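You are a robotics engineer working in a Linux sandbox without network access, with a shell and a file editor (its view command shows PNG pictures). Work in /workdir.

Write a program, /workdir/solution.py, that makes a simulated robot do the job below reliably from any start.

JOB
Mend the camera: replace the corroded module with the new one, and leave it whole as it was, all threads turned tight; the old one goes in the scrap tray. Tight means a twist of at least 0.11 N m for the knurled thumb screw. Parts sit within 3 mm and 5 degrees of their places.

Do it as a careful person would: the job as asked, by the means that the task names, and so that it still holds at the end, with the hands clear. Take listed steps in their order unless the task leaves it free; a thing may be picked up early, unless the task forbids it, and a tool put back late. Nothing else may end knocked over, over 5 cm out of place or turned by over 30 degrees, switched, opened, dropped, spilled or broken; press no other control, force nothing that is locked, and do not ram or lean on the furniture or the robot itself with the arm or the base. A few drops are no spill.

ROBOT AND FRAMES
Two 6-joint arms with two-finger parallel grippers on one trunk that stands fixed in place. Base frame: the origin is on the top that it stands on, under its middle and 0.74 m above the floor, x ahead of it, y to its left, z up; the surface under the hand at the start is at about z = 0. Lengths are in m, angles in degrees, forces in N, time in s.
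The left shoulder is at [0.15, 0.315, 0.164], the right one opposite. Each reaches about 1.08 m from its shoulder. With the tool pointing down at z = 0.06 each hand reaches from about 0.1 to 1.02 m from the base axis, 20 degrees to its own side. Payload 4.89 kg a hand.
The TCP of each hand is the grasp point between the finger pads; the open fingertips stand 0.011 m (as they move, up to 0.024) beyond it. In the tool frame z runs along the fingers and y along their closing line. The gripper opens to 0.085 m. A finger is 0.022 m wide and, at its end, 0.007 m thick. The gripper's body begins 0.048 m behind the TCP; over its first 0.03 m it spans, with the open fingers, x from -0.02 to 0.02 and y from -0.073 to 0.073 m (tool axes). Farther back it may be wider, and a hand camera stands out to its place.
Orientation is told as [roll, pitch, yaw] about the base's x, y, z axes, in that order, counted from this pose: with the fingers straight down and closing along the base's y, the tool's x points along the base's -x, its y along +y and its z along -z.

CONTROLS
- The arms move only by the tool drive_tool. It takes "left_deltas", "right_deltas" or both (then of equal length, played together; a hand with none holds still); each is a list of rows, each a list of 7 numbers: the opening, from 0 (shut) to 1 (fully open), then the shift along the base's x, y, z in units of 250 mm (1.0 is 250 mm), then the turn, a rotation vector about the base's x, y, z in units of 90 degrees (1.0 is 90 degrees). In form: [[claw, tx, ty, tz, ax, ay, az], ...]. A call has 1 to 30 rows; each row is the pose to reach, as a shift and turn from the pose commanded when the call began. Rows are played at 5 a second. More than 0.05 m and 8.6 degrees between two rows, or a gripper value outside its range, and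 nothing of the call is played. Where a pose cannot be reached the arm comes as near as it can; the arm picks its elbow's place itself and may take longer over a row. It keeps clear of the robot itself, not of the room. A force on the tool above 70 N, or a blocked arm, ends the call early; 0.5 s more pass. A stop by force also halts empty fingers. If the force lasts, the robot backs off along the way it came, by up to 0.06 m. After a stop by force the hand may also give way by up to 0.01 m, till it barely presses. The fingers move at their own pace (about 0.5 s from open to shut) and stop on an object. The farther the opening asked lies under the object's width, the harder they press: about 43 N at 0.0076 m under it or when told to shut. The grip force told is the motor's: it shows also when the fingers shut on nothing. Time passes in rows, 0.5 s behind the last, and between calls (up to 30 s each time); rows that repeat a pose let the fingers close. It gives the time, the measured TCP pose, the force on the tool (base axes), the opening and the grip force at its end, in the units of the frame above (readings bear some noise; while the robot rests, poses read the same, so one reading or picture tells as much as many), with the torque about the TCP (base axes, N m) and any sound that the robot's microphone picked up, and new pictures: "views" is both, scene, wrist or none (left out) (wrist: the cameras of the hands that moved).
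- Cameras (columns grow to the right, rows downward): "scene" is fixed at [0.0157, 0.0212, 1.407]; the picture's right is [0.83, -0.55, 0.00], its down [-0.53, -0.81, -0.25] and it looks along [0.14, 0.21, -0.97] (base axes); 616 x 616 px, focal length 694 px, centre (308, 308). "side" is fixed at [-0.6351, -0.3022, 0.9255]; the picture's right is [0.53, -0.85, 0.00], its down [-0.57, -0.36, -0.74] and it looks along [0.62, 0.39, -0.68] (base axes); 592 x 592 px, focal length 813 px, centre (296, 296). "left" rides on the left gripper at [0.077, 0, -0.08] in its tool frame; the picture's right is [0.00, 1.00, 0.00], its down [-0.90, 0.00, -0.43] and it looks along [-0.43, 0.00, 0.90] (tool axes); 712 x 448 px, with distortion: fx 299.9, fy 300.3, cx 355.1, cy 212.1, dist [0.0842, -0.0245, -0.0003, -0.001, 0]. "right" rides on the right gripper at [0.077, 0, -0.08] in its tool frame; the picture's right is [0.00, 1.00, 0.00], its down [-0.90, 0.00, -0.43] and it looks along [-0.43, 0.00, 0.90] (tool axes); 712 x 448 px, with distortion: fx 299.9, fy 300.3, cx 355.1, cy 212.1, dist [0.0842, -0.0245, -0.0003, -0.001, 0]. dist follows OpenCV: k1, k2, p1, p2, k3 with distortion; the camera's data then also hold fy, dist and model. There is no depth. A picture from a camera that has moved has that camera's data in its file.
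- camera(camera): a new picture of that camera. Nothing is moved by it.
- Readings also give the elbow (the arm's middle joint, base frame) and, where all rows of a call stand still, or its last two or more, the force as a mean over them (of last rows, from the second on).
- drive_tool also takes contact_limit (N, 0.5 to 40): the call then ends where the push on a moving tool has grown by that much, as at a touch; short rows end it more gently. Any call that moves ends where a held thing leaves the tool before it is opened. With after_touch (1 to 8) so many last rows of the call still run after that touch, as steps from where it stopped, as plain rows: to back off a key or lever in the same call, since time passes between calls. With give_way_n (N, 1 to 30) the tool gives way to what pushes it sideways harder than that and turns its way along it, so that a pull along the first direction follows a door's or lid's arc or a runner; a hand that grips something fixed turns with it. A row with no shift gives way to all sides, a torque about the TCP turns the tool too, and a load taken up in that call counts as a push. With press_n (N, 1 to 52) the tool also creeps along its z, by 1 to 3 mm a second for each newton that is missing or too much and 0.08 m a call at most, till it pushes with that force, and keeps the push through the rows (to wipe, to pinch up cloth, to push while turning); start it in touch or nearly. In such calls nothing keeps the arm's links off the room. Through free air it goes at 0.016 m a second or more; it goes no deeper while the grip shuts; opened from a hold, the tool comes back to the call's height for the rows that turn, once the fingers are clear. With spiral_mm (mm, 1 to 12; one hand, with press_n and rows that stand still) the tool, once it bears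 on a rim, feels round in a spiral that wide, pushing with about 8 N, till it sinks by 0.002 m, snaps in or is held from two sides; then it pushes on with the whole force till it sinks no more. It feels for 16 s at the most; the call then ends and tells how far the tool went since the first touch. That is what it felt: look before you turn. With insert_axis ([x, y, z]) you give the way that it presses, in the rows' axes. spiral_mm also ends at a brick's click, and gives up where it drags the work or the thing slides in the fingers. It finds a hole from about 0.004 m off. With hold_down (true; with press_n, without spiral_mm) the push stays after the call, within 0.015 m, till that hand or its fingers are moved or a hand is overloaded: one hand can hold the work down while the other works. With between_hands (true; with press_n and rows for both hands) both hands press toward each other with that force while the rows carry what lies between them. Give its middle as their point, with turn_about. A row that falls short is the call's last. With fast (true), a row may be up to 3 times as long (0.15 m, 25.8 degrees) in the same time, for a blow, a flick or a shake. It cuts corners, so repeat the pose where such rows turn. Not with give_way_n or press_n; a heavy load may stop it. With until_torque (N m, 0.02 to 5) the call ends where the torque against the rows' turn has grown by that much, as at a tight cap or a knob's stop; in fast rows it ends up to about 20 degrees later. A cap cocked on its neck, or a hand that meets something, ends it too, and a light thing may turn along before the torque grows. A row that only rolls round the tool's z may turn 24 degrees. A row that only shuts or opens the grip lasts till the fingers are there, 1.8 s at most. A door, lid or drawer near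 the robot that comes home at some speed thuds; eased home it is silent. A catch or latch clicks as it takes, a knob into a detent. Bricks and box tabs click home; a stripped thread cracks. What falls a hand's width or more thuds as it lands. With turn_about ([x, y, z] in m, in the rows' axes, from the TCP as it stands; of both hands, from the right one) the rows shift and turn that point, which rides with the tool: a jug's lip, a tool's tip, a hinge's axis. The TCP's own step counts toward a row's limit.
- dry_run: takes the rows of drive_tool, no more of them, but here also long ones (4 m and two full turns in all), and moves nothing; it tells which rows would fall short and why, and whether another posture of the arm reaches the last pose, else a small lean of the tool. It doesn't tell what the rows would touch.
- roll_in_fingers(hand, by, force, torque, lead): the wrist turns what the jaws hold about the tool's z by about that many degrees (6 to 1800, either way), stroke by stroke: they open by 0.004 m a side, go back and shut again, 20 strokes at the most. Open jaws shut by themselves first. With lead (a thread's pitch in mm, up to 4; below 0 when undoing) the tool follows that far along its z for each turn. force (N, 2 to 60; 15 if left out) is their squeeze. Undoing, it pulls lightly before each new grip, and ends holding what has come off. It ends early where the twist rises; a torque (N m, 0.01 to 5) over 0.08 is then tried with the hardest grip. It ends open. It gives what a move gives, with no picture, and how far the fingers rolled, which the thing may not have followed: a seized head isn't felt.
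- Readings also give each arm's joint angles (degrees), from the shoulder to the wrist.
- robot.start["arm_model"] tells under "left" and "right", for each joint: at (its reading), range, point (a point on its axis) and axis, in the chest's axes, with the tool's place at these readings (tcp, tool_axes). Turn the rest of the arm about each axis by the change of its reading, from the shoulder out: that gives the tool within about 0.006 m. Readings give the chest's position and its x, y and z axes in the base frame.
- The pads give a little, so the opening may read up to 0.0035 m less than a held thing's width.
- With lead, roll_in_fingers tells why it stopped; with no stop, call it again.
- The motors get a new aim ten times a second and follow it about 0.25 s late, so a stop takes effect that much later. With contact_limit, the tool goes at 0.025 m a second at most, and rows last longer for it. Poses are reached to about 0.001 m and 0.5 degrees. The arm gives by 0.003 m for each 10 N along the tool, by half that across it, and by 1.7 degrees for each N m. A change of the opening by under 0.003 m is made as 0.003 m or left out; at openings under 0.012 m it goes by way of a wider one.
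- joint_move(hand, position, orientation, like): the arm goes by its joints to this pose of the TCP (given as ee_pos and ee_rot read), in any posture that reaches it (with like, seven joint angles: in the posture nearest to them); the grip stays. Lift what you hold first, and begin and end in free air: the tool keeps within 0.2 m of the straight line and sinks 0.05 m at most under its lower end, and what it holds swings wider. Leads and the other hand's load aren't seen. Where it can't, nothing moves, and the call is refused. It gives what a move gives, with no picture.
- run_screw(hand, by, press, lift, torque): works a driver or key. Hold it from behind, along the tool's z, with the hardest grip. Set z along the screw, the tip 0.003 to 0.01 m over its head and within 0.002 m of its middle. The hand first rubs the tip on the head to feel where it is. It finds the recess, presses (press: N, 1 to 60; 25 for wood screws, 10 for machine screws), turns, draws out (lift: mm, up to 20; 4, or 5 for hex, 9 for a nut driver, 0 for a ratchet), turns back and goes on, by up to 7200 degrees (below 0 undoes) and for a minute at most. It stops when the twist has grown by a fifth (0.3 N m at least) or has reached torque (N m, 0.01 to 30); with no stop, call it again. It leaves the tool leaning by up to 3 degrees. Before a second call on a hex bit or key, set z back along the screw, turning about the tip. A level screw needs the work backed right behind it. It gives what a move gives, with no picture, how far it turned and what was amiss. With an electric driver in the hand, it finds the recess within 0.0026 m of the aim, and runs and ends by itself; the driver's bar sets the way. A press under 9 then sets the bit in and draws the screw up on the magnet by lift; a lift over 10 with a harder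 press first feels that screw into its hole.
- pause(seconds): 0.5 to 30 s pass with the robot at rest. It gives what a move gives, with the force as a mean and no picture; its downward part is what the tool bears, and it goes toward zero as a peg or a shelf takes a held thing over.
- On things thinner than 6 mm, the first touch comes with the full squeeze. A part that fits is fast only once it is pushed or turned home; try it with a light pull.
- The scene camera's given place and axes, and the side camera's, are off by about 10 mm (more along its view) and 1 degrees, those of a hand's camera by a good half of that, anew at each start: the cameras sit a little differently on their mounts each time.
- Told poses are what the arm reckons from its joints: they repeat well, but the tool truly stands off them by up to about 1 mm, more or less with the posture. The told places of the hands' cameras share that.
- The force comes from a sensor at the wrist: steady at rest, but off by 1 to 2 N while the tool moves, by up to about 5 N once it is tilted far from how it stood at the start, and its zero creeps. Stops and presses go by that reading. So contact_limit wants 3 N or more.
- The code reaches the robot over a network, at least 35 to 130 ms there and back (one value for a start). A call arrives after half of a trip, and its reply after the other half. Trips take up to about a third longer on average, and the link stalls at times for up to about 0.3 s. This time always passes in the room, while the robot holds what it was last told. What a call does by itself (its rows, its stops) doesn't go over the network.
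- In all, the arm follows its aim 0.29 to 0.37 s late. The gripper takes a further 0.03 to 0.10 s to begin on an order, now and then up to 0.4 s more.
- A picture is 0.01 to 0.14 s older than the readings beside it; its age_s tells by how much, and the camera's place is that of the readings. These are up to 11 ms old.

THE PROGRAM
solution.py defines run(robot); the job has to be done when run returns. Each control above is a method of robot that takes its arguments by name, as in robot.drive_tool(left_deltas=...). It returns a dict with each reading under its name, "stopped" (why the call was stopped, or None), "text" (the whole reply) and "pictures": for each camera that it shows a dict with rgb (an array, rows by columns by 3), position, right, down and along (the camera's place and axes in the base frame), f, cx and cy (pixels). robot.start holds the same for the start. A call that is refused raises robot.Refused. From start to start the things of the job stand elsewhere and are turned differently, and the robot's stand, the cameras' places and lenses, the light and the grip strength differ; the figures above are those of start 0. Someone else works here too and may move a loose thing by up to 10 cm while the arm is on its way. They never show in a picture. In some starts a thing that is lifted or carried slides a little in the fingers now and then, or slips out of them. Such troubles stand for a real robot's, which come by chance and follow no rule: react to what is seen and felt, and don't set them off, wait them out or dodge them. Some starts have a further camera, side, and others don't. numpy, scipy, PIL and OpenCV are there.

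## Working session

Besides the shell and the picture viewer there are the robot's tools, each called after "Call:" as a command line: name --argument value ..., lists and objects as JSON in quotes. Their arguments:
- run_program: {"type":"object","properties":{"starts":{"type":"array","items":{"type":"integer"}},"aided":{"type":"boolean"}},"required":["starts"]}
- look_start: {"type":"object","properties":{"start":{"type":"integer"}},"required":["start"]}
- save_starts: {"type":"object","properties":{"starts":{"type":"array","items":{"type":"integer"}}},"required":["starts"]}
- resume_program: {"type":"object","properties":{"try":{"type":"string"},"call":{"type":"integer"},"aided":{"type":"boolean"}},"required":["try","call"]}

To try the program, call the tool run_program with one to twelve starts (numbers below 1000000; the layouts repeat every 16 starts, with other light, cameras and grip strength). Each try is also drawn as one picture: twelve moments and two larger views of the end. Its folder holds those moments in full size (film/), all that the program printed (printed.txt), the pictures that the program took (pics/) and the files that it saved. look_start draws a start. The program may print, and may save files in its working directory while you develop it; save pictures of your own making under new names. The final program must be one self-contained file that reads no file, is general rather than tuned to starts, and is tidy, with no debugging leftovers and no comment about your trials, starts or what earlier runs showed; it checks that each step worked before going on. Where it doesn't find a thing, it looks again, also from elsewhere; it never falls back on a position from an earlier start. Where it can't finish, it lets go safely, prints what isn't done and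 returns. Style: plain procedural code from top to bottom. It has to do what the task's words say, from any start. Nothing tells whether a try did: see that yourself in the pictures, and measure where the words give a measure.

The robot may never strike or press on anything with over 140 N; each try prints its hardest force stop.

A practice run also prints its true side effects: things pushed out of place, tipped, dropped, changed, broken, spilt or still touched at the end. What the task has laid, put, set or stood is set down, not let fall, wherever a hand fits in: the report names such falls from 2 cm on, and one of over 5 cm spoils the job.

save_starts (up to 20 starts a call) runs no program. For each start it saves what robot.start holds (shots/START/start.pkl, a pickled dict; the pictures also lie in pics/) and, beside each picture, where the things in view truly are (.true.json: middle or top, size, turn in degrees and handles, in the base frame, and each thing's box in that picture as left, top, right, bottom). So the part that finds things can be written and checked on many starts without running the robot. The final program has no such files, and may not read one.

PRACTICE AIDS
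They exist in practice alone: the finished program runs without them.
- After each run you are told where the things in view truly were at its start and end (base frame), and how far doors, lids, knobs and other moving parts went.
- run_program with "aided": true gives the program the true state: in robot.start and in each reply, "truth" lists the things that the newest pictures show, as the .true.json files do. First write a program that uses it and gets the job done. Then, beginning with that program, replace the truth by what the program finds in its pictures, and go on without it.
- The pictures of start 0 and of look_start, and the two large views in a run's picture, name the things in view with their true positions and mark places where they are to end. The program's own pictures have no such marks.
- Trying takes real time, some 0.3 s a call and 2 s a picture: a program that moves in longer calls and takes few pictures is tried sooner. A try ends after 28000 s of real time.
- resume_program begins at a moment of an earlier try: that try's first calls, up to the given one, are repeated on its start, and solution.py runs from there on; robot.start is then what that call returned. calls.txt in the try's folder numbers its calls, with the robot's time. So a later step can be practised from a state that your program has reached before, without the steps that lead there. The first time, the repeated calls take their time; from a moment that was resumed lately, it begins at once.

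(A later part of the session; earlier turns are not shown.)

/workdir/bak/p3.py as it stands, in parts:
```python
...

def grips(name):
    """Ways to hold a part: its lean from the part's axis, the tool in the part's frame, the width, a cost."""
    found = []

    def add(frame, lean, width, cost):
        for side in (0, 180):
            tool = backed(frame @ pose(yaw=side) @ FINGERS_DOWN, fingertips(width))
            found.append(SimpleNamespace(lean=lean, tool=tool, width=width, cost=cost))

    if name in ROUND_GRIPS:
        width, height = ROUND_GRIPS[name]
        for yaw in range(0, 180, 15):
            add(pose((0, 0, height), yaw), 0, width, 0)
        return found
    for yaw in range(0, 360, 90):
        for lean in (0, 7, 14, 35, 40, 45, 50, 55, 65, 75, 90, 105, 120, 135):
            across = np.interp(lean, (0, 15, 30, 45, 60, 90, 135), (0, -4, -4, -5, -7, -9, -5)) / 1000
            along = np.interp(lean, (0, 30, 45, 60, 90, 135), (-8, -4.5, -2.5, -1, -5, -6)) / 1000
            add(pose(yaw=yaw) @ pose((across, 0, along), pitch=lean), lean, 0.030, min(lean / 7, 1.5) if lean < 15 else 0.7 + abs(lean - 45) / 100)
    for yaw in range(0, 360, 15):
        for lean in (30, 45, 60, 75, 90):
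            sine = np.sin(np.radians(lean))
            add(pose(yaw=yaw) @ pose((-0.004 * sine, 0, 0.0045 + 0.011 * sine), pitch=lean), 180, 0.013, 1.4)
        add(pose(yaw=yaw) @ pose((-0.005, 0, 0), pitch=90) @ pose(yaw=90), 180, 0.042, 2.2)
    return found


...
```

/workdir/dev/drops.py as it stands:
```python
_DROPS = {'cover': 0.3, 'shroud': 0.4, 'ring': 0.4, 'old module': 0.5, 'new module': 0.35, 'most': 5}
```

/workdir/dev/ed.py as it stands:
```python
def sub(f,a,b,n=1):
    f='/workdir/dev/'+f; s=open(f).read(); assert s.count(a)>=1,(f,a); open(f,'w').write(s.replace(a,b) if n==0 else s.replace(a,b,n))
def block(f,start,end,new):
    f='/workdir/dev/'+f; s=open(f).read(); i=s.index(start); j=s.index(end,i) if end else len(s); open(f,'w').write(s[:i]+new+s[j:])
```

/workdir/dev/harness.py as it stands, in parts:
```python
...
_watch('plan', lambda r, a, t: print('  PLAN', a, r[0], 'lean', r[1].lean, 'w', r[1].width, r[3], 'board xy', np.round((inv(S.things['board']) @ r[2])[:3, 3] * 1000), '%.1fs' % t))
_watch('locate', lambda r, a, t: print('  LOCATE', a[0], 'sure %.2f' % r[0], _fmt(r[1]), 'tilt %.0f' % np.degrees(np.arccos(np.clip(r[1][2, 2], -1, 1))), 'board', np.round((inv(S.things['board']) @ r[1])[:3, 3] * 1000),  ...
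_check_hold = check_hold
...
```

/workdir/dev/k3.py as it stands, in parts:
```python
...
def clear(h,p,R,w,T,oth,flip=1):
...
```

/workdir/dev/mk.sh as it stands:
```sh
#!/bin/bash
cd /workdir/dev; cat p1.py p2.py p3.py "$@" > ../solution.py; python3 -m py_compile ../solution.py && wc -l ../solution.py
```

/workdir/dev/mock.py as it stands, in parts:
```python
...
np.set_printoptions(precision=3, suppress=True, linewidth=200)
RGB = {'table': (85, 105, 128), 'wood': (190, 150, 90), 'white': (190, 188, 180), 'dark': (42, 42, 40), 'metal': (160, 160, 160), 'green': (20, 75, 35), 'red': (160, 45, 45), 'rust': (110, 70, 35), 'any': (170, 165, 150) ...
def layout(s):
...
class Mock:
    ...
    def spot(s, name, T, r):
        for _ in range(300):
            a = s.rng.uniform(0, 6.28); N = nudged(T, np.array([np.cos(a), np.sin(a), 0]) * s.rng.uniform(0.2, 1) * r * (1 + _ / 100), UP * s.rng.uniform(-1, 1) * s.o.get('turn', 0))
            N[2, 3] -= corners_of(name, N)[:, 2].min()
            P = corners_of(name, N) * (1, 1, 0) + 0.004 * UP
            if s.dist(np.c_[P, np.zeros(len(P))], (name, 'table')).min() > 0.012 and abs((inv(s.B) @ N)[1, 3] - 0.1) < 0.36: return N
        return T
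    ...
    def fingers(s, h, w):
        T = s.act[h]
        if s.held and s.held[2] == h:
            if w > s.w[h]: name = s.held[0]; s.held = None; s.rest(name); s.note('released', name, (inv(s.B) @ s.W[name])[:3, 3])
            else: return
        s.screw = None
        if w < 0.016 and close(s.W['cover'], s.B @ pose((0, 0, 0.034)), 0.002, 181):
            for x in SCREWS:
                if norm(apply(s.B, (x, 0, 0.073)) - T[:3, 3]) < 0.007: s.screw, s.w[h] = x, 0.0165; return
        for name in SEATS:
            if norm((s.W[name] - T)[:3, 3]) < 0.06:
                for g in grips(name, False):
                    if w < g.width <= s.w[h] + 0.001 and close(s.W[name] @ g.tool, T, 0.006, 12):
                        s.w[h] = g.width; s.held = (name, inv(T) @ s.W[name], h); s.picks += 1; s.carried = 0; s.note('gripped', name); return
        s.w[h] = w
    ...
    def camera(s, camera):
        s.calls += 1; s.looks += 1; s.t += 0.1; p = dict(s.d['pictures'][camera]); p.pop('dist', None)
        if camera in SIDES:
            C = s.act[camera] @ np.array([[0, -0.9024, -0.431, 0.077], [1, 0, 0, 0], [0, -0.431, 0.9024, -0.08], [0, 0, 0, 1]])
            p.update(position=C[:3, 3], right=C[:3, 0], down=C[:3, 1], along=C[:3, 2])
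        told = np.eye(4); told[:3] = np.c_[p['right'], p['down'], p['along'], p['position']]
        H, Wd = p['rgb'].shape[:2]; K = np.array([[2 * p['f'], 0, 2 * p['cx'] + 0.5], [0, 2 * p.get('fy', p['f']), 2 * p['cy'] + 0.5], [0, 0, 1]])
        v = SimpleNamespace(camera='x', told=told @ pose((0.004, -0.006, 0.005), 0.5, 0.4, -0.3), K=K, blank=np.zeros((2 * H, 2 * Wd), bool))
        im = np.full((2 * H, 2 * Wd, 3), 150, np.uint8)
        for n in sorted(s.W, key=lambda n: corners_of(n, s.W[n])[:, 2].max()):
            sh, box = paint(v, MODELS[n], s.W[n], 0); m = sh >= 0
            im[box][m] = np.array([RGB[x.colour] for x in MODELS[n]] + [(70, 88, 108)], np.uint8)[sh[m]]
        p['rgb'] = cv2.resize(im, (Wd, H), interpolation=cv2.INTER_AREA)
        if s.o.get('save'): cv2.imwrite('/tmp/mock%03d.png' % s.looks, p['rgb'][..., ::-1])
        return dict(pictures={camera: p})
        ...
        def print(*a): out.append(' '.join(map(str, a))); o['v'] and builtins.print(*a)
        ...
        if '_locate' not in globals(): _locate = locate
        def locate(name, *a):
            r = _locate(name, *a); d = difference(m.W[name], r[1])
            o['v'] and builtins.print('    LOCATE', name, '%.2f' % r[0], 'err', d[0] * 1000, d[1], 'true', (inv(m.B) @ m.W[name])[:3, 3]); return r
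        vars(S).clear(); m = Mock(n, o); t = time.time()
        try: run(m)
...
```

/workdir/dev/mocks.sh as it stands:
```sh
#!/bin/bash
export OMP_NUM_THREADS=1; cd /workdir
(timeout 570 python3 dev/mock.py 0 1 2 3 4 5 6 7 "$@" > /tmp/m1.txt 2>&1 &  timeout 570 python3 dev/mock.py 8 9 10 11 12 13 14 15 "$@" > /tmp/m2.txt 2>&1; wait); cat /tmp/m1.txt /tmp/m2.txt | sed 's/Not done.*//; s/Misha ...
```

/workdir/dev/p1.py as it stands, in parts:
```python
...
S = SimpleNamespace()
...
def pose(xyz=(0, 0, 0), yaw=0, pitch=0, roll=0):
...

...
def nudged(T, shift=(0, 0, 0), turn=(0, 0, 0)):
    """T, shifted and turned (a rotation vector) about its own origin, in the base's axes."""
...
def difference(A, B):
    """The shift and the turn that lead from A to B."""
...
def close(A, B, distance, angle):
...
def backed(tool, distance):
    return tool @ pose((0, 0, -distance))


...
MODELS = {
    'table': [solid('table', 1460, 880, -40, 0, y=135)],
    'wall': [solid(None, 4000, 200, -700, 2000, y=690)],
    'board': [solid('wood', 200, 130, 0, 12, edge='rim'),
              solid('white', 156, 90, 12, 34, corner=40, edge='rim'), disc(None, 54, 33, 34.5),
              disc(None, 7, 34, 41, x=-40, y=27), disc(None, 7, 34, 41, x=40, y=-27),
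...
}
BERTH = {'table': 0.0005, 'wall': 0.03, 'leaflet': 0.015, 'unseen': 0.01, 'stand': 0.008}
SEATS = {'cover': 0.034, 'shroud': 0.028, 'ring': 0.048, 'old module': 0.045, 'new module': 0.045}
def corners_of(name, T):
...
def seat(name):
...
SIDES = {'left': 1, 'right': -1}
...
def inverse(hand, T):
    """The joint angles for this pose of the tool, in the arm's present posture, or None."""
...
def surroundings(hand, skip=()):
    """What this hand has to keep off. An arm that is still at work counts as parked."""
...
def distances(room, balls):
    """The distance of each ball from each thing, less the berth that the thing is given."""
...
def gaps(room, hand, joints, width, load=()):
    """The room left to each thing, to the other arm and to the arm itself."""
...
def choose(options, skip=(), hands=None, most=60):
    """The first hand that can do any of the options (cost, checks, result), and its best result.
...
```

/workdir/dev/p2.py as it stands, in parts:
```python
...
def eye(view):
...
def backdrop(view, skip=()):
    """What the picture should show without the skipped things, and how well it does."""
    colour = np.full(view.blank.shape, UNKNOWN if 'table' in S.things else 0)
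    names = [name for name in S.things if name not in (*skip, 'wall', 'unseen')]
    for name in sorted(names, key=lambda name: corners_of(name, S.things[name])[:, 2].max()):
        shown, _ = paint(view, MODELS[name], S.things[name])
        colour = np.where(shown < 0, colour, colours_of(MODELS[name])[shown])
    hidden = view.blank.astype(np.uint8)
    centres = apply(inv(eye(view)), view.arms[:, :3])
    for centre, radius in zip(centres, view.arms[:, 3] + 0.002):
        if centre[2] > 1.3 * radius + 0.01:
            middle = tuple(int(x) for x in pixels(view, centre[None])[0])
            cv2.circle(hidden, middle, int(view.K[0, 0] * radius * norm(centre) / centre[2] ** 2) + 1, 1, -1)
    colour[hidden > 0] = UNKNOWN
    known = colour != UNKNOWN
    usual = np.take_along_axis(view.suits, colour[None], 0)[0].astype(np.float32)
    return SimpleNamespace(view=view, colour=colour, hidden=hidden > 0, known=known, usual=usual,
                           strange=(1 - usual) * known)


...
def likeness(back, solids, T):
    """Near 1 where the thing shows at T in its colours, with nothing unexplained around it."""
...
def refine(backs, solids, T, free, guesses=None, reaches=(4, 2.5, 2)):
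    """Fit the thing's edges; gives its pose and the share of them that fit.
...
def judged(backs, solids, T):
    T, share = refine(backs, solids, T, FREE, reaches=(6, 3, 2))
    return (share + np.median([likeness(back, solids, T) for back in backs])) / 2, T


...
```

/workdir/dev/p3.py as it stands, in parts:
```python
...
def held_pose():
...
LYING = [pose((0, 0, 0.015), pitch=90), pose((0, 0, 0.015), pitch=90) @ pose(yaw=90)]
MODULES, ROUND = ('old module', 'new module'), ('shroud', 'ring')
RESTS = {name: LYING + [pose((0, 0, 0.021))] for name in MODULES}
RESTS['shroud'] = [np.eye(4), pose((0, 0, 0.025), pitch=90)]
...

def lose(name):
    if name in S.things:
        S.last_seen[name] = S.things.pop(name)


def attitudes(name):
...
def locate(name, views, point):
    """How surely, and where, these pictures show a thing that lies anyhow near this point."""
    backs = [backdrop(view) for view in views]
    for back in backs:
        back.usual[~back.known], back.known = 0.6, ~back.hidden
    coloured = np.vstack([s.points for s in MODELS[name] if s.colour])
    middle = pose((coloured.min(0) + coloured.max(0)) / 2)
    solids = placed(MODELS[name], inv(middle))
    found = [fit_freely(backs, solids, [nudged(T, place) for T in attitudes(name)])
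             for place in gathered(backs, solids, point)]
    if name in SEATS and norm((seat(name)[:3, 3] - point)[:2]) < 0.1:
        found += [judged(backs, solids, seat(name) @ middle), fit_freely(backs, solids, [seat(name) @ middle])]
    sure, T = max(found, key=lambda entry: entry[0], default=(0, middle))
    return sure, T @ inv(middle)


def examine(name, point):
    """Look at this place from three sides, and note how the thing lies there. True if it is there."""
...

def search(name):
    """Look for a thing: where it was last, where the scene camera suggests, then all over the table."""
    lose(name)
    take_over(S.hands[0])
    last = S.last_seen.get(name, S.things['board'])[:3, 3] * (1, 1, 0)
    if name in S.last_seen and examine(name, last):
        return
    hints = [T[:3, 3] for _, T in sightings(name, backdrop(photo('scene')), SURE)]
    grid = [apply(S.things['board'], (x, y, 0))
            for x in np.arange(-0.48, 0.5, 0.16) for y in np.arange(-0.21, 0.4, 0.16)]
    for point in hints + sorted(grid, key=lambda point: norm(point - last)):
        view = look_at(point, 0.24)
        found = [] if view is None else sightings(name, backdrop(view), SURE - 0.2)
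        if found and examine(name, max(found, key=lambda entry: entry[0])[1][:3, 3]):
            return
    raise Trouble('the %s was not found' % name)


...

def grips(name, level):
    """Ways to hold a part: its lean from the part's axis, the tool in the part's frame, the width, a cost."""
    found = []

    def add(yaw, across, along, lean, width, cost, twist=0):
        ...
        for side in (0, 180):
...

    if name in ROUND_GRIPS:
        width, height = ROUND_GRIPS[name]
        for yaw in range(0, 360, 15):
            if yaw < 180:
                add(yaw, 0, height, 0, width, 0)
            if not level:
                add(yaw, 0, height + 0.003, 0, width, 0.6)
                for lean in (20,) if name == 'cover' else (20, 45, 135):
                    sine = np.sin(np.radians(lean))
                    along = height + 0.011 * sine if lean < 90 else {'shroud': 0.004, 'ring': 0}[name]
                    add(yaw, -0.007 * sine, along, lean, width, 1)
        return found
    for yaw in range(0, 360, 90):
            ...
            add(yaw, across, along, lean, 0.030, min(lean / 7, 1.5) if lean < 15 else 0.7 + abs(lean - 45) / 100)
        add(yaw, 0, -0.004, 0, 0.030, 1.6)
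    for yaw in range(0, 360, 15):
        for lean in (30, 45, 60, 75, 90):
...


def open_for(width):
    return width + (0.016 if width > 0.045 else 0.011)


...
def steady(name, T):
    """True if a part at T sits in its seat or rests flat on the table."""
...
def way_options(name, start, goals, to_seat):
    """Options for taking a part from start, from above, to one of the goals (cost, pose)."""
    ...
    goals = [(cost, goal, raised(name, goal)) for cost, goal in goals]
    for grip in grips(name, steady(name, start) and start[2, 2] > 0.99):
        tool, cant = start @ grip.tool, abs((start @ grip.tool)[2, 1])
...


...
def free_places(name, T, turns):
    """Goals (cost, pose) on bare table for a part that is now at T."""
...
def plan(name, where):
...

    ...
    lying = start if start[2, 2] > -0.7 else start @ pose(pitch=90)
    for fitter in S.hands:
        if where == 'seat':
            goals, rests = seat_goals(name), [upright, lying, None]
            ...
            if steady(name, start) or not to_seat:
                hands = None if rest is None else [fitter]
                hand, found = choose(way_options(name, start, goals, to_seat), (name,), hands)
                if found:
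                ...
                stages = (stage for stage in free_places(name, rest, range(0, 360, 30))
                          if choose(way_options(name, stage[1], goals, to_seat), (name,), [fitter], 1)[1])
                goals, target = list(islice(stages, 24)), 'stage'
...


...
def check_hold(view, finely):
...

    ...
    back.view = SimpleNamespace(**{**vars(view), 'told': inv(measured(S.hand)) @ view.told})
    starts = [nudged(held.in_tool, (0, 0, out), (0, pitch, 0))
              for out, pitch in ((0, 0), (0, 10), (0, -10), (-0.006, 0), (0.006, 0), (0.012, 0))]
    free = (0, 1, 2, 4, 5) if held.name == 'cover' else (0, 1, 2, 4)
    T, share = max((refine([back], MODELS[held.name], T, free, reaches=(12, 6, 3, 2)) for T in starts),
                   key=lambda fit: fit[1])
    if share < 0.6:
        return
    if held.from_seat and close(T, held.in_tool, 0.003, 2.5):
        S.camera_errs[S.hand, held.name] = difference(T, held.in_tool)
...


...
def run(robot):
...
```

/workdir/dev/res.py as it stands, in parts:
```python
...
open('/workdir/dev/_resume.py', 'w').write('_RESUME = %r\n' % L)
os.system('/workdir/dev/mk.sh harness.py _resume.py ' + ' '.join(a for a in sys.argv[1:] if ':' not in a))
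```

```bash
cd /workdir; cat > /tmp/a.py <<'E'
import sys
sys.argv=['x']
exec(open('/workdir/dev/mock.py').read().split("if __name__")[0])
_plan=plan
def plan(name,where):
    try: return _plan(name,where)
    except Trouble:
        start=S.things[name]; print({k:(inv(S.things['board'])@v)[:3,3] for k,v in S.things.items()}, steady(name,start), start)
        print(len(free_places(name,start,(0,45))))
        for hand in SIDES:
            room=surroundings(hand,(name,))
            for g in grips(name,True)[::3]:
                j=inverse(hand,start@g.tool)
                print(hand, None if j is None else np.round(gaps(room,hand,j,open_for(g.width))*1000))
        print([n for n in S.things if n!=name]); sys.exit()
run(Mock(5,dict(slip=2,after=40)))
E
python3 /tmp/a.py | tail -28 | cut -c1-420
```

```text
Done: find the new module
Done: find the tray
Done: undo a thumb screw
Done: undo a thumb screw
Done: take off the cover
Mishap: the shroud slipped out of the fingers
{'stand': array([-0.399,  0.032,  0.   ]), 'table': array([0., 0., 0.]), 'wall': array([0., 0., 0.]), 'board': array([0., 0., 0.]), 'fittings': array([0., 0., 0.]), 'ring': array([ 0.   , -0.   ,  0.048]), 'old module': array([ 0.   , -0.   ,  0.045]), 'leaflet': array([-0.041,  0.333,  0.   ]), 'tray': array([0.245, 0.103, 0.   ]), 'new module': array([ 0.061, -0.215,  0.015]), 'cover': array([-0.143,  0.123,  0.   
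 [-0.705  0.709 -0.    -0.349]
 [ 0.    -0.     1.     0.   ]
 [ 0.     0.     0.     1.   ]]
12
left [-34.  14. 256.   4.  86.  36.  39. 179. 261.  89. 146. -61. 247. 112.]
left [-33.  14. 256.   4.  78.  44.  45. 179. 221.  82. 142. -55. 247. 112.]
left [-11.  14. 256.   9.  71.  66.  66. 179. 259.  77. 142. -45. 247. 112.]
left [ -9.  14. 256.  14.  72.  50.  46. 179. 234.  77. 146. -35. 247. 110.]
left [ -2.  14. 256.  31.  75.  66.  71. 179. 236.  88. 161. -80. 247. 107.]
left [ -8.  14. 256.  22.  82.  55.  60. 179. 232.  98. 142. -35. 247.  93.]
left [-26.  14. 256.   8. 100.  35.  42. 179. 233.  88. 171. -42. 247. 112.]
left [-33.  14. 256.   5.  97.  33.  37. 179. 240. 109. 153. -55. 247. 112.]
right None
right None
right None
right None
right None
right None
right None
right None
['stand', 'table', 'wall', 'board', 'fittings', 'ring', 'old module', 'leaflet', 'tray', 'new module', 'cover']
```

```bash
cd /workdir; python3 - <<'E'
exec(open('dev/ed.py').read())
sub('p1.py',"    return tool @ pose((0, 0, -distance))","    tool = tool.copy()\n    tool[:3, 3] -= distance * tool[:3, 2]\n    return tool")
sub('p3.py',"def grips(name, level):","def grips(name):")
sub('p3.py',"""            if yaw < 180:
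                add(yaw, 0, height, 0, width, 0)
            if not level:
                add(yaw, 0, height + 0.003, 0, width, 0.6)
                for lean in (20,) if name == 'cover' else (20, 45, 135):
                    sine = np.sin(np.radians(lean))
                    along = height + 0.011 * sine if lean < 90 else {'shroud': 0.004, 'ring': 0}[name]
                    add(yaw, -0.007 * sine, along, lean, width, 1)
""","""            add(yaw, 0, height + 0.003 * (yaw >= 180), 0, width, 2 * (yaw >= 180))
            for lean in (20,) if name == 'cover' else (20, 45, 135):
                sine = np.sin(np.radians(lean))
                along = height + 0.011 * sine if lean < 90 else {'shroud': 0.004, 'ring': 0}[name]
                add(yaw, -0.007 * sine, along, lean, width, 3)
""")
sub('p3.py',"for grip in grips(name, steady(name, start) and start[2, 2] > 0.99):","for grip in GRIPS[name]:")
sub('p3.py',"def open_for(","GRIPS = {name: grips(name) for name in SEATS}\n\n\ndef open_for(")
sub('p3.py',"    for fitter in S.hands:\n        if where == 'seat':","    for hands in [[hand] for hand in S.hands] if where == 'seat' else [S.hands]:\n        if where == 'seat':")
sub('p3.py',"""                hands = None if rest is None else [fitter]
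                hand, found = choose(way_options(name, start, goals, to_seat), (name,), hands)""","""                options = way_options(name, start, goals, to_seat)
                hand, found = choose(options, (name,), S.hands if rest is None else hands)""")
sub('p3.py',"(name,), [fitter], 1)[1])","(name,), hands, 1)[1])")
sub('p3.py',"        add(yaw, 0, -0.004, 0, 0.030, 1.6)","        add(yaw, 0, -0.004, 0, 0.030, 3)")
sub('p3.py',"    return sure, T @ inv(middle)","    return sure, T @ inv(middle)")
sub('p3.py',"sure, T = max(found, key=lambda entry: entry[0], default=(0, middle))","sure, T = max(found, key=lambda entry: entry[0], default=(0, middle))")
sub('p2.py',"    return (share + np.median([likeness(back, solids, T) for back in backs])) / 2, T","    return (share + np.median([likeness(back, solids, T) for back in backs])) / 2 - 0.1 * (T[2, 2] < -0.7), T")
sub('mock.py',"grips(name, False)","GRIPS[name]")
sub('mock.py',"(1 + _ / 100)","(1 + _ / 50)")
E
W=200 dev/mocks.sh
```

```text
0 OK t=652 calls=335 looks=39 cpu=15 old:l45 new:l65 new:l7 
1 OK t=745 calls=399 looks=58 cpu=27 new:r90 new:r60 new:r7  M:there is no room to put down the ring as it is held M:there is no room to put down the ring as it is held M:there is no room to put down 
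2 OK t=736 calls=368 looks=46 cpu=20 new:l55 new:l7 
3 OK t=655 calls=338 looks=43 cpu=19 new:r90e new:r45 new:r7 
4 OK t=819 calls=467 looks=48 cpu=26 new:r60 new:r7  M:the cover does not go into its seat M:something is in the way under the cover M:something is in the way under the cover M:something is in the way
5 OK t=647 calls=328 looks=39 cpu=15 new:r40 new:r7 
6 FAIL t=805 calls=470 looks=58 cpu=43 new:r45 new:r7 {'hit cover': (407, (-0.003))} M:the cover does not go into its seat M:something is in the way under the cover M:something is in the way under the
7 OK t=644 calls=334 looks=43 cpu=20 new:r75 new:r45 new:r7 
8 FAIL t=662 calls=368 looks=67 cpu=42 new:r45 new:r7 {'hit cover': (338, (-0.006))} M:there is no room to put down the cover as it is held M:the fingers missed the cover M:the fingers came down on so
9 OK t=667 calls=336 looks=45 cpu=20 new:r55 new:r14 
10 FAIL t=917 calls=558 looks=87 cpu=59 new:r90e new:r55 new:r7 {'hit cover': (558, (-0.005))} M:there is no room to put down the ring as it is held M:there is no room to put down the ring as it is he
11 FAIL t=808 calls=437 looks=76 cpu=56 new:l90 new:l40 new:l7 {'hit cover': (280, (-0.003))} M:the fingers missed the cover M:the fingers missed the cover M:something is in the way under the cover M:
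12 FAIL t=674 calls=364 looks=58 cpu=42 new:l60 new:l7 {'hit cover': (363, (-0.005))} M:the fingers came down on something at the cover M:something is in the way under the cover M:something is in the 
13 FAIL t=715 calls=412 looks=82 cpu=52 new:l55 new:l7 {'hit cover': (412, (-0.003))} M:the fingers came down on something at the cover M:the fingers came down on something at the cover M:the fingers 
14 FAIL t=686 calls=370 looks=63 cpu=43 new:r60 new:r7 {'hit cover': (370, (-0.003))} M:there is no room to put down the cover as it is held M:something is in the way under the cover M:something is in
15 FAIL t=807 calls=436 looks=75 cpu=53 new:l75 new:l75 new:r60 new:r7 {'hit cover': (436, (-0.003))} M:the fingers missed the cover M:the fingers missed the cover M:the fingers missed the cover M:the
```

```bash
cd /workdir; python3 - <<'E'
exec(open('dev/ed.py').read())
sub('mock.py',"        vars(S).clear(); m = Mock(n, o)","""        if '_check_hold' not in globals(): _check_hold = check_hold
        def check_hold(view, finely):
            a = difference(m.W[S.held.name], held_pose()); _check_hold(view, finely); d = difference(m.W[S.held.name], held_pose())
            o['v'] and builtins.print('    HOLD', S.held.name, finely, 'err', a[0] * 1000, a[1], '->', d[0] * 1000, d[1])
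        vars(S).clear(); m = Mock(n, o)""")
E
export OMP_NUM_THREADS=1; (timeout 250 python3 dev/mock.py 12 save=1 -v | grep -v Done | head -32 > /tmp/m1.txt 2>&1 &  timeout 250 python3 dev/mock.py 1 -v | grep "ring" | head -8 > /tmp/m2.txt 2>&1; wait); cat /tmp/m1.txt /tmp/m2.txt | cut -c1-200
```

```text
    [mock] gripped cover
    HOLD cover False err [-0.     0.089  0.   ] [-0.     0.     0.011] -> [1.194 0.089 4.807] [  0.003 -17.116   0.039]
    [mock] released cover [-0.134  0.12   0.013]
    [mock] gripped shroud
    HOLD shroud False err [-0.     0.089  0.   ] [ 0.    -0.     0.011] -> [-0.     0.089  0.   ] [ 0.    -0.     0.011]
    [mock] released shroud [-0.009  0.136  0.   ]
    [mock] gripped ring
    HOLD ring False err [-0.     0.089  0.   ] [-0.     0.     0.011] -> [-0.     0.089  0.   ] [-0.     0.     0.011]
    [mock] released ring [0.048 0.165 0.   ]
    [mock] gripped old module
    HOLD old module False err [-0.023 -0.086  0.   ] [-0.    -0.     0.011] -> [-0.023 -0.086  0.   ] [-0.    -0.     0.011]
    [mock] released old module [0.221 0.104 0.025]
    [mock] gripped new module
    HOLD new module False err [-0.024  0.021 -0.342] [0.111 0.111 0.   ] -> [-0.024  0.021 -0.342] [0.111 0.111 0.   ]
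    [mock] released new module [-0.235 -0.118  0.021]
    [mock] gripped new module
    HOLD new module False err [ 0.185 -0.238 -0.01 ] [0.111 0.111 0.295] -> [ 0.185 -0.238 -0.01 ] [0.111 0.111 0.295]
    [mock] released new module [-0.    -0.     0.045]
    [mock] gripped ring
    HOLD ring True err [-0.334 -0.182  0.   ] [0.    0.    0.011] -> [-0.471 -0.261 -0.452] [ 0.097 -0.168  0.011]
    [mock] released ring [-0.001  0.     0.048]
    [mock] gripped shroud
    HOLD shroud True err [ 0.177 -0.316 -0.   ] [0.    0.    0.011] -> [ 0.177 -0.316 -0.   ] [0.    0.    0.011]
    [mock] released shroud [-0.    -0.     0.028]
Mishap: the fingers came down on something at the cover
    LOCATE cover 0.91 err [-0.134 -0.398  0.229] [ -52.695    0.588 -171.913] true [-0.134  0.12   0.013]
    [mock] gripped cover
    HOLD cover False err [-0.196 -0.397  0.183] [ 0.376 -0.148  0.191] -> [-0.984 -0.186  5.511] [ 5.821 20.197 -0.918]
Mishap: something is in the way under the cover
Mishap: something is in the way under the cover
Mishap: something is in the way under the cover
Mishap: something is in the way under the cover
    [mock] gripped ring
    HOLD ring False err [0.057 0.092 0.   ] [ 0.    -0.     0.036] -> [0.057 0.092 0.   ] [ 0.    -0.     0.036]
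    [mock] released ring [0.008 0.155 0.   ]
Done: take off the ring
    LOCATE ring 0.66 err [ 1.626 -1.319 -1.06 ] [   6.473  -17.501 -122.569] true [0.008 0.155 0.   ]
    [mock] gripped ring
    HOLD ring False err [ 1.364 -1.082 -1.574] [-10.025 -11.521   0.562] -> [-9.252  4.882 -8.036] [-7.581 -7.235  0.693]
    [mock] released ring [0.017 0.158 0.003]
```

```bash
cd /workdir; python3 - <<'E'
exec(open('dev/ed.py').read())
sub('mock.py',"'hollow': (40, 40, 40),","'hollow': (16, 16, 15),")
sub('mock.py',"            im[box][m] = np.array([RGB[x.colour] for x in MODELS[n]] + [(70, 88, 108)], np.uint8)[sh[m]]","            im[box][m] = np.array([RGB[x.colour] if n != 'ring' else [(16, 62, 28), (22, 80, 38), (25, 35, 40)][k] for k, x in enumerate(MODELS[n])] + [(70, 88, 108)], np.uint8)[sh[m]]")
E
python3 - <<'E'
import cv2,numpy as np
cv2.imwrite('/tmp/o.png',np.hstack([cv2.imread('/tmp/mock%03d.png'%k) for k in (10,11)]))
E
python3 dev/held.py 019_start0 019_start5 019_start9 019_start14 cover 2>&1 | cut -c1-220; python3 - <<'E'
import cv2,numpy as np
a=cv2.imread('/tmp/o.png')[:400]; b=np.hstack([cv2.imread('/tmp/mock%03d.png'%k)[:400,56:656] for k in (10,11)])
cv2.imwrite('/tmp/o.png',np.vstack([a,b]))
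E
```

```text
0 010 cover true-exp [-0.5  0.4  0.1] -0.2 tilt 0 | fit-exp [-0.4 -0.2 -0.9] [1.1 0.2] true-fit [0.4 0.6 1. ] share 0.89 (0.89) like 0.95
0 103 cover true-exp [-0.9 -0.   0.2] 0.5 tilt 1 | fit-exp [-0.  -1.2  0.2] [ 0.6 -2. ] true-fit [-0.5  1.2  0. ] share 0.86 (0.85) like 0.92
5 010 cover true-exp [-0.3 -0.2  0.5] 0.1 tilt 0 | fit-exp [ 0.4  0.6 -0.7] [-0.3 -0.1] true-fit [-0.8 -0.8  1.2] share 1.00 (1.00) like 0.95
5 038 cover true-exp [ 1.1 -0.  -7.9] -0.8 tilt 6 | fit-exp [-1.2  0.5 -9.3] [-5.6 -0.2] true-fit [-0.4 -0.4  1.3] share 0.95 (0.94) like 0.94
9 018 cover true-exp [-0.2  0.   0.5] 0.0 tilt 0 | fit-exp [ 0.2  1.  -0.8] [-0.4  0.1] true-fit [-0.6 -1.   1.3] share 0.94 (0.93) like 0.94
9 045 cover true-exp [-2.5 -0.3 -0.6] -0.0 tilt 0 | fit-exp [-1.4  0.6 -1.1] [-0.   0.6] true-fit [-1.1 -0.9  0.5] share 0.90 (0.90) like 0.96
9 048 cover true-exp [-1.   0.  -0.3] -0.1 tilt 0 | fit-exp [-0.6  0.9 -0.9] [-0.4  0.2] true-fit [-0.6 -0.9  0.6] share 0.95 (0.94) like 0.97
14 010 cover true-exp [-0.4  0.1  0.2] 0.1 tilt 0 | fit-exp [-0.2 -0.7 -0.7] [-0.4  0. ] true-fit [-0.3  0.8  0.9] share 0.99 (0.98) like 0.99
14 044 cover true-exp [ 4.9  0.5 -6.5] -0.3 tilt 8 | fit-exp [-0.3  1.1 -7.5] [-8.4  0.1] true-fit [ 1.1 -0.5  0.7] share 0.95 (0.93) like 0.92
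```

View /tmp/o.png

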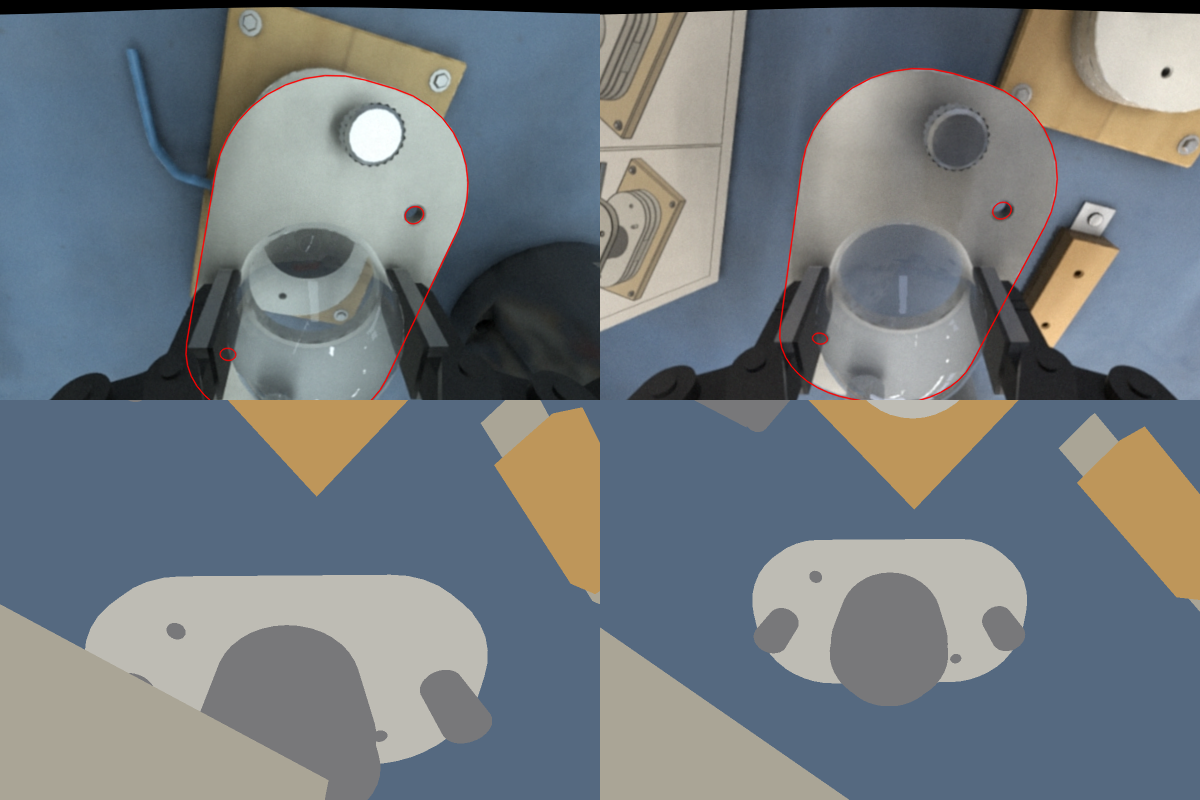

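```bash
cd /workdir; python3 - <<'E'
exec(open('dev/ed.py').read())
sub('mock.py',"key=lambda n: corners_of(n, s.W[n])[:, 2].max())","key=lambda n: 1 if s.held and s.held[0] == n else 0.001 if n == 'leaflet' else corners_of(n, s.W[n])[:, 2].max())")
sub('p3.py',"""    T, share = max((refine([back], MODELS[held.name], T, free, reaches=(12, 6, 3, 2)) for T in starts),
                   key=lambda fit: fit[1])
    if share < 0.6:
        return
""","""    fits = [refine([back], MODELS[held.name], T, free, reaches=(12, 6, 3, 2)) for T in starts]
    T, share = max(fits, key=lambda fit: fit[1] - 0.05 * (not close(fit[0], held.in_tool, 0.003, 4)))
    if share < 0.7:
        return
""")
E
W=260 dev/mocks.sh
```

```text
0 FAIL t=2064 calls=916 looks=230 cpu=88 old:l45 new:l65 new:l7  M:there is no clear way for the left arm M:there is no clear way for the left arm M:there is no clear way for the left arm M:there is no clear way for the left arm M:there is no clear way for the
1 FAIL t=424 calls=231 looks=40 cpu=43 new:r90 new:r60 new:r7  M:there is no room to move the ring M:there is no room to move the ring M:there is no room to move the ring M:there is no room to move the ring M:there is no room to move the ring M:there is no roo
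2 FAIL t=1051 calls=525 looks=145 cpu=69 new:l55 new:l7  M:there is no clear way for the left arm M:there is no clear way for the left arm M:there is no clear way for the left arm M:there is no clear way for the left arm M:there is no clear way for the left ar
3 OK t=655 calls=338 looks=43 cpu=20 new:r90e new:r45 new:r7 
4 FAIL t=2166 calls=992 looks=264 cpu=94 new:r60 new:r7  M:the ring was not found M:the ring was not found M:the ring was not found M:the ring was not found M:the ring was not found M:the ring was not found Stopped: the ring was not found. 
5 OK t=647 calls=329 looks=39 cpu=18 new:r40 new:r7 
6 FAIL t=1315 calls=630 looks=192 cpu=76 new:r45 new:r7  M:there is no clear way for the right arm M:there is no clear way for the right arm M:there is no clear way for the right arm M:there is no clear way for the right arm M:there is no clear way for the rig
7 FAIL t=2014 calls=901 looks=235 cpu=102 new:r75 new:r45 new:r7  M:the ring was not found M:the ring was not found M:the ring was not found M:there is no clear way for the right arm M:the ring was not found M:there is no clear way for the right arm Stopped: t
8 FAIL t=695 calls=394 looks=74 cpu=50 new:r45 new:r7 {'hit cover': (365, (-0.003))} M:there is no room to put down the cover as it is held M:the fingers came down on something at the cover M:the fingers came down on something at the cover M:the fingers missed
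9 OK t=667 calls=336 looks=45 cpu=20 new:r55 new:r14 
10 FAIL t=2397 calls=1000 looks=252 cpu=115 new:r90e new:r55 new:r7  M:there is no clear way for the right arm M:there is no clear way for the right arm M:the ring was not found M:there is no clear way for the right arm M:there is no clear way for the right ar
11 OK t=937 calls=497 looks=75 cpu=55 new:l90 new:l40 new:l7 {'hit cover': (404, (-0.003))} M:the fingers missed the cover M:the fingers missed the cover M:something is in the way under the cover M:something is in the way under the cover M:something is in the 
12 FAIL t=1977 calls=904 looks=232 cpu=100 new:l60 new:l7  M:the ring was not found M:the ring was not found M:the ring was not found M:the ring was not found M:there is no clear way for the left arm M:the ring was not found Stopped: the ring was not found. 
13 FAIL t=856 calls=421 looks=96 cpu=41 new:l55 new:l7  M:there is no clear way for the left arm M:there is no clear way for the left arm M:there is no clear way for the left arm M:there is no clear way for the left arm M:there is no clear way for the left arm
14 FAIL t=2229 calls=971 looks=273 cpu=115 new:r60 new:r7  M:the ring was not found M:the ring was not found M:the ring was not found M:the ring was not found M:the ring was not found M:the ring was not found Stopped: the ring was not found. 
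15 FAIL t=856 calls=465 looks=83 cpu=67 new:l75 new:l75 new:r60 new:r7 {'hit cover': (465, (-0.003))} M:the fingers missed the cover M:the fingers missed the cover M:the fingers missed the cover M:the fingers came down on something at the cover M:the fingers m
```

```bash
cd /workdir; python3 - <<'E'
exec(open('dev/ed.py').read())
sub('mock.py',"        vars(S).clear(); m = Mock(n, o)","""        if '_fitted' not in globals(): _fitted = fitted
        def fitted(name, *a):
            r = _fitted(name, *a); d = difference(m.W[name], r[1])
            o['v'] and builtins.print('    FIT', name, '%.2f' % r[0], 'err', d[0] * 1000, d[1], 'pic', m.looks); return r
        vars(S).clear(); m = Mock(n, o)""")
E
export OMP_NUM_THREADS=1; (timeout 100 python3 -u dev/mock.py 12 save=1 -v | grep -v Done | grep "ring" | head -8 > /tmp/m1.txt 2>&1 &  timeout 100 python3 -u dev/mock.py 8 -v | grep "cover" | head -12 > /tmp/m2.txt 2>&1; wait); cat /tmp/m1.txt /tmp/m2.txt | cut -c1-200
```

```text
    [mock] gripped ring
    HOLD ring False err [-0.     0.089  0.   ] [ 0.    -0.     0.011] -> [-0.     0.089  0.   ] [ 0.    -0.     0.011]
    [mock] released ring [0.048 0.165 0.   ]
    FIT ring 0.99 err [ 0.015  0.349 -0.   ] [-0.    -0.     0.011] pic 15
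    FIT ring 0.99 err [ 0.108 -0.351 -0.   ] [-0.    -0.     0.011] pic 27
    FIT ring 0.99 err [-0.089 -0.345 -0.   ] [-0.    -0.     0.011] pic 28
    [mock] gripped ring
    HOLD ring True err [-0.307 -0.181  0.   ] [-0.    -0.     0.011] -> [-0.108 -0.066 -0.061] [ 0.041 -0.071  0.011]
    [mock] gripped cover
    HOLD cover False err [-0.115 -0.018  0.   ] [ 0.   -0.    0.03] -> [-0.115 -0.018  0.   ] [ 0.   -0.    0.03]
    [mock] released cover [-0.066  0.173  0.   ]
    FIT cover 0.98 err [ 0.654  0.096 -0.   ] [ 0.    -0.     0.048] pic 11
Done: take off the cover
    FIT cover 0.99 err [ 0.183 -0.056 -0.   ] [ 0.    -0.    -0.142] pic 35
    FIT cover 0.98 err [ 0.207  0.069 -0.   ] [ 0.    -0.     0.221] pic 36
    [mock] gripped cover
    HOLD cover True err [ 0.207  0.069 -0.   ] [ 0.    -0.     0.221] -> [ 0.208 -0.277  4.391] [-15.115  -0.004   0.117]
Mishap: there is no room to put down the cover as it is held
    [mock] released cover [-0.067  0.174  0.012]
    FIT cover 0.77 err [ -2.041  -4.209 -11.747] [-15.115  -0.055   0.058] pic 38
```

```bash
cd /workdir; python3 - <<'E'
exec(open('dev/ed.py').read())
block('p3.py',"    starts = [nudged(held.in_tool, (0, 0, out)","    T, share = max(fits","""    free = (0, 1, 2, 4, 5) if held.name == 'cover' else (0, 1, 2, 4)
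    fits = [refine([back], MODELS[held.name], held.in_tool, free)]
    fits += [refine([back], MODELS[held.name], nudged(held.in_tool, (0, 0, out), (0, pitch, 0)), free, None, (12, 6, 3, 2))
             for out, pitch in ((0, 0), (0, 10), (0, -10), (-0.006, 0), (0.006, 0), (0.012, 0))]
""")
sub('p3.py',"            add(yaw, 0, height + 0.003 * (yaw >= 180), 0, width, 2 * (yaw >= 180))\n","            crosswise = 1.5 * abs(np.sin(np.radians(yaw))) * (name == 'cover')  # the camera would see little of it\n            add(yaw, 0, height + 0.003 * (yaw >= 180), 0, width, 2 * (yaw >= 180) + crosswise)\n")
E
export OMP_NUM_THREADS=1; (timeout 100 python3 -u dev/mock.py 12 save=1 -v | grep -v Done | grep "ring" | head -18 | tail -11 > /tmp/m1.txt 2>&1 &  timeout 100 python3 -u dev/mock.py 8 -v | grep "cover" | head -12 | tail -4 > /tmp/m2.txt 2>&1; wait); cat /tmp/m1.txt /tmp/m2.txt | cut -c1-200
```

```text
    HOLD ring True err [-0.316 -0.152  0.   ] [-0.     0.     0.011] -> [-0.116 -0.036 -0.054] [ 0.043 -0.075  0.011]
    [mock] released ring [-0.     0.     0.048]
    FIT ring 0.39 err [1.497 1.486 0.   ] [ 0.043 -0.075  0.011] pic 30
    LOCATE ring 0.47 err [ 0.024 -0.101  0.787] [-3.479  1.635 26.393] true [-0.     0.     0.048]
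    FIT ring 0.22 err [-41.196  60.909 -48.   ] [  0.116   0.047 163.648] pic 36
    FIT ring 0.24 err [ 47.332  54.62  -48.   ] [  0.114   0.033 152.189] pic 38
    FIT ring 0.19 err [-78.246  -0.017 -48.   ] [  0.109   0.014 134.284] pic 39
    FIT ring 0.20 err [ 90.473  17.273 -48.   ] [  0.117   0.054 169.377] pic 42
    FIT ring 0.56 err [-35.532 103.284 -48.   ] [  0.113   0.027 146.459] pic 53
    FIT ring 0.42 err [ 18.629 107.299 -48.   ] [  0.117   0.057 171.526] pic 53
    LOCATE ring 0.39 err [ 2.606  7.491 13.453] [ 80.786  14.694 146.049] true [-0.     0.     0.048]
    HOLD cover False err [-0.115 -0.018  0.   ] [-0.   -0.    0.03] -> [-0.115 -0.018  0.   ] [-0.   -0.    0.03]
    [mock] released cover [-0.066  0.173  0.   ]
    FIT cover 0.98 err [ 0.657  0.008 -0.   ] [ 0.    -0.     0.059] pic 11
Done: take off the cover
```

```bash
cd /workdir; python3 - <<'E'
exec(open('dev/ed.py').read())
sub('p2.py',"key=lambda name: corners_of(name, S.things[name])[:, 2].max()):","key=lambda name: corners_of(name, S.things[name])[:, 2].max() - 0.02 * (name in MODULES)):")
sub('mock.py',"else corners_of(n, s.W[n])[:, 2].max())","else corners_of(n, s.W[n])[:, 2].max() - 0.02 * (n in MODULES))")
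sub('p3.py',"MODULES, ROUND = ('old module', 'new module'), ('shroud', 'ring')\n","")
sub('p1.py',"BERTH = {","MODULES, ROUND = ('old module', 'new module'), ('shroud', 'ring')\nBERTH = {")
E
W=260 dev/mocks.sh
```

```text
0 OK t=656 calls=336 looks=39 cpu=16 old:l45 new:l65 new:l7 
1 FAIL t=423 calls=231 looks=40 cpu=57 new:r90 new:r60 new:r7  M:there is no room to move the ring M:there is no room to move the ring M:there is no room to move the ring M:there is no room to move the ring M:there is no room to move the ring M:there is no roo
2 OK t=752 calls=376 looks=49 cpu=33 new:l55 new:l7 
3 OK t=655 calls=338 looks=43 cpu=25 new:r90e new:r45 new:r7 
4 OK t=636 calls=323 looks=39 cpu=21 new:r60 new:r7 
5 OK t=647 calls=329 looks=39 cpu=22 new:r40 new:r7 
6 OK t=658 calls=337 looks=39 cpu=22 new:r45 new:r7 
7 OK t=644 calls=334 looks=43 cpu=26 new:r75 new:r45 new:r7 
8 OK t=655 calls=332 looks=39 cpu=17 new:r45 new:r7 
9 OK t=667 calls=336 looks=45 cpu=26 new:r55 new:r14 
10 OK t=652 calls=333 looks=43 cpu=28 new:r90e new:r55 new:r7 
11 OK t=662 calls=340 looks=43 cpu=30 new:l90 new:l40 new:l7 
12 OK t=633 calls=321 looks=39 cpu=22 new:l60 new:l7 
13 OK t=650 calls=331 looks=43 cpu=24 new:l55 new:l7 
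14 OK t=649 calls=332 looks=39 cpu=23 new:r60 new:r7 
15 OK t=881 calls=456 looks=54 cpu=55 new:l75 new:l75 new:r60 new:r7 
```

```bash
cd /workdir; cat > /tmp/a.py <<'E'
import sys
sys.argv=['x']
exec(open('/workdir/dev/mock.py').read().split("if __name__")[0])
_plan=plan
def plan(name,where):
    try:
        r=_plan(name,where); print(name,r[0],r[1].lean,r[3],(inv(S.things['board'])@r[2])[:3,3]); return r
    except Trouble:
        start=S.things[name]; print(steady(name,start), start[:3,3])
        for T in (start,seat(name)):
          for hand in S.hands[:1]:
            room=surroundings(hand,(name,))
            for g in [g for g in GRIPS[name] if g.lean==0][:24:2]:
                j=inverse(hand,T@g.tool)
                print(hand, None if j is None else np.round(gaps(room,hand,j,open_for(g.width))*1000))
        print([n for n in S.things if n!=name]); sys.exit()
run(Mock(1,{}))
E
python3 /tmp/a.py | grep -v Done | tail -34 | cut -c1-220
```

```text
cover right 0 table [-0.148  0.113  0.   ]
shroud right 0 table [-0.035  0.141  0.   ]
ring right 0 table [0.008 0.156 0.   ]
old module right 0 tray [0.314 0.117 0.025]
new module right 90 stage [0.149 0.127 0.015]
new module right 60 stage [0.149 0.127 0.021]
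new module right 7 seat [ 0.    -0.     0.045]
ring right 0 seat [ 0.    -0.     0.048]
True [ 0.34  -0.166  0.01 ]
right [ 27. -55. 254.  22. 101. -27.  50.  58.  -6. 101.  44. 337.  43.  38.]
right [ 27. -55. 254.  27. 101. -27.  50.  52.  -6. 101.  44. 337.  43.  32.]
right [ 27. -55. 254.  34. 101. -27.  50.  50.  -6. 101.  44. 337.  44.  24.]
right [ 27. -55. 254.  35. 101. -27.  50.  50.  -6. 101.  44. 337.  46.  23.]
right [ 27. -55. 254.  28. 101. -27.  50.  50.  -6. 101.  44. 337.  47.  23.]
right None
right [ 27. -55. 254.  19. 101. -27.  50.  55.  -1. 101.  44. 337.  47.  43.]
right [ 27. -55. 254.  17. 101. -27.  50.  62.   7. 101.  44. 337.  46.  49.]
right [ 27. -55. 254.  17. 101. -27.  50.  69.  14. 101.  44. 337.  44.  44.]
right [ 27. -55. 254.  17. 101. -27.  50.  77.  15. 101.  44. 337.  43.  42.]
right [ 27. -55. 254.  17. 101. -27.  50.  73.   8. 101.  44. 337.  43.  44.]
right [ 27. -55. 254.  18. 101. -27.  50.  65.  -0. 101.  44. 337.  43.  48.]
right [ 27.  51. 482.  17. 120. 169. 236. 120.  90. 292.  12. 367.  14. 112.]
right [ 27.  51. 482.  17. 120. 170. 240. 118.  90. 289.   9. 367.  11. 112.]
right [ 27.  51. 486.  17. 120. 174. 239. 117.  90. 289.   7. 367.  -3. 112.]
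right [ 27.  51. 495.  17. 120. 178. 241. 117.  91. 292.   7. 367. -11. 112.]
right [ 27.  51. 505.  17. 120. 183. 233. 117.  95. 285.   7. 367.  -9. 112.]
right [ 27.  51. 501.  17. 117. 189. 226. 118. 101. 275.   9. 367.  -1. 101.]
right [ 27.  51. 500.  17. 117. 193. 219. 120. 107. 268.  12. 367.  11.  94.]
right [ 27.  51. 501.  17. 117. 189. 215. 124. 113. 265.   9. 367.  14.  93.]
right [ 27.  51. 505.  17. 117. 183. 215. 130. 106. 265.   7. 367.  14.  96.]
right [ 27.  51. 495.  17. 119. 179. 216. 137. 100. 267.   7. 367.  14. 105.]
right [ 27.  51. 486.  17. 120. 174. 221. 130.  94. 275.   7. 367.  14. 112.]
right [ 27.  51. 482.  17. 120. 170. 229. 125.  91. 272.   9. 367.  14. 112.]
['stand', 'table', 'wall', 'board', 'fittings', 'leaflet', 'tray', 'cover', 'shroud', 'old module', 'new module']
```

```bash
cd /workdir; python3 - <<'E'
exec(open('dev/ed.py').read())
sub('p3.py',"""15):
        search(name)
""","""15):
        lose(name)
        if not examine(name, T[:3, 3]):
            S.things[name] = S.last_seen[name]
""")
sub('p3.py',"""    sure, T = max(found, key=lambda entry: entry[0], default=(0, middle))
    return sure, T @ inv(middle)
""","""    found = [(sure, T @ inv(middle)) for sure, T in found]
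    return max([(sure, T) for sure, T in found if borne(name, T)], key=lambda entry: entry[0], default=(0, None))
""")
sub('p3.py',"def locate(name","""def borne(name, T):
    \"\"\"True if a thing at T would neither float nor stick in another one. The base has a well at its middle.\"\"\"
    corners = corners_of(name, T)
    gap = distances(surroundings(S.hand, ('unseen',)), np.c_[corners, np.zeros(len(corners))]).min()
    return -0.006 < gap < 0.014 or norm((T - seat('cover'))[:2, 3]) < 0.035 and 0.02 < T[2, 3] < 0.08


def locate(name""")
sub('harness.py',"lambda r, a, t: print('  LOCATE', a[0],","lambda r, a, t: print('  LOCATE none') if r[1] is None else print('  LOCATE', a[0],")
sub('mock.py',"r = _locate(name, *a); d = difference(m.W[name], r[1])","r = _locate(name, *a); d = difference(m.W[name], r[1] if r[1] is not None else np.eye(4))")
sub('mock.py',"0.001 if n == 'leaflet'","0.001 if n in ('leaflet', 'stand')")
E
export OMP_NUM_THREADS=1; (timeout 250 python3 dev/mock.py 1 > /tmp/m1.txt 2>&1 & for k in 1 2; do timeout 250 python3 dev/mock.py 5 slip=$k after=120; done > /tmp/m2.txt 2>&1; wait); cat /tmp/m1.txt /tmp/m2.txt | cut -c1-330; dev/mk.sh harness.py drops.py
```

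```text
1 FAIL t=423 calls=231 looks=40 cpu=53 new:r90 new:r60 new:r7  Mishap: there is no room to move the ring Mishap: there is no room to move the ring Mishap: there is no room to move the ring Mishap: there is no room to move the ring Mishap: there is no room to move the ring Mishap: there is no room to move the ring Stopped: there 
5 OK t=691 calls=355 looks=46 cpu=30 new:r40 new:r7 {'slipped': 'cover'} Mishap: the cover slipped out of the fingers
5 OK t=668 calls=345 looks=43 cpu=23 new:r45 new:r7 {'slipped': 'shroud'} Mishap: the shroud slipped out of the fingers
1721 ../solution.py
```

```bash
cd /workdir; timeout 200 python3 -u dev/mock.py 1 save=1 -v | grep "ring" | head -18 | tail -9 | cut -c1-160
```

```text
    FIT ring 0.89 err [-0.217 -0.05   9.8  ] [-172.448   51.592    0.   ] pic 36
Mishap: there is no room to move the ring
    FIT ring 0.90 err [-0.235 -0.061  9.8  ] [-172.448   51.592    0.   ] pic 37
Mishap: there is no room to move the ring
    FIT ring 0.90 err [-0.231 -0.075  9.8  ] [-172.448   51.592    0.   ] pic 38
Mishap: there is no room to move the ring
    FIT ring 0.90 err [-0.215 -0.068  9.8  ] [-172.448   51.592    0.   ] pic 39
Mishap: there is no room to move the ring
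    FIT ring 0.90 err [-0.225 -0.058  9.8  ] [-172.448   51.592    0.   ] pic 40
```

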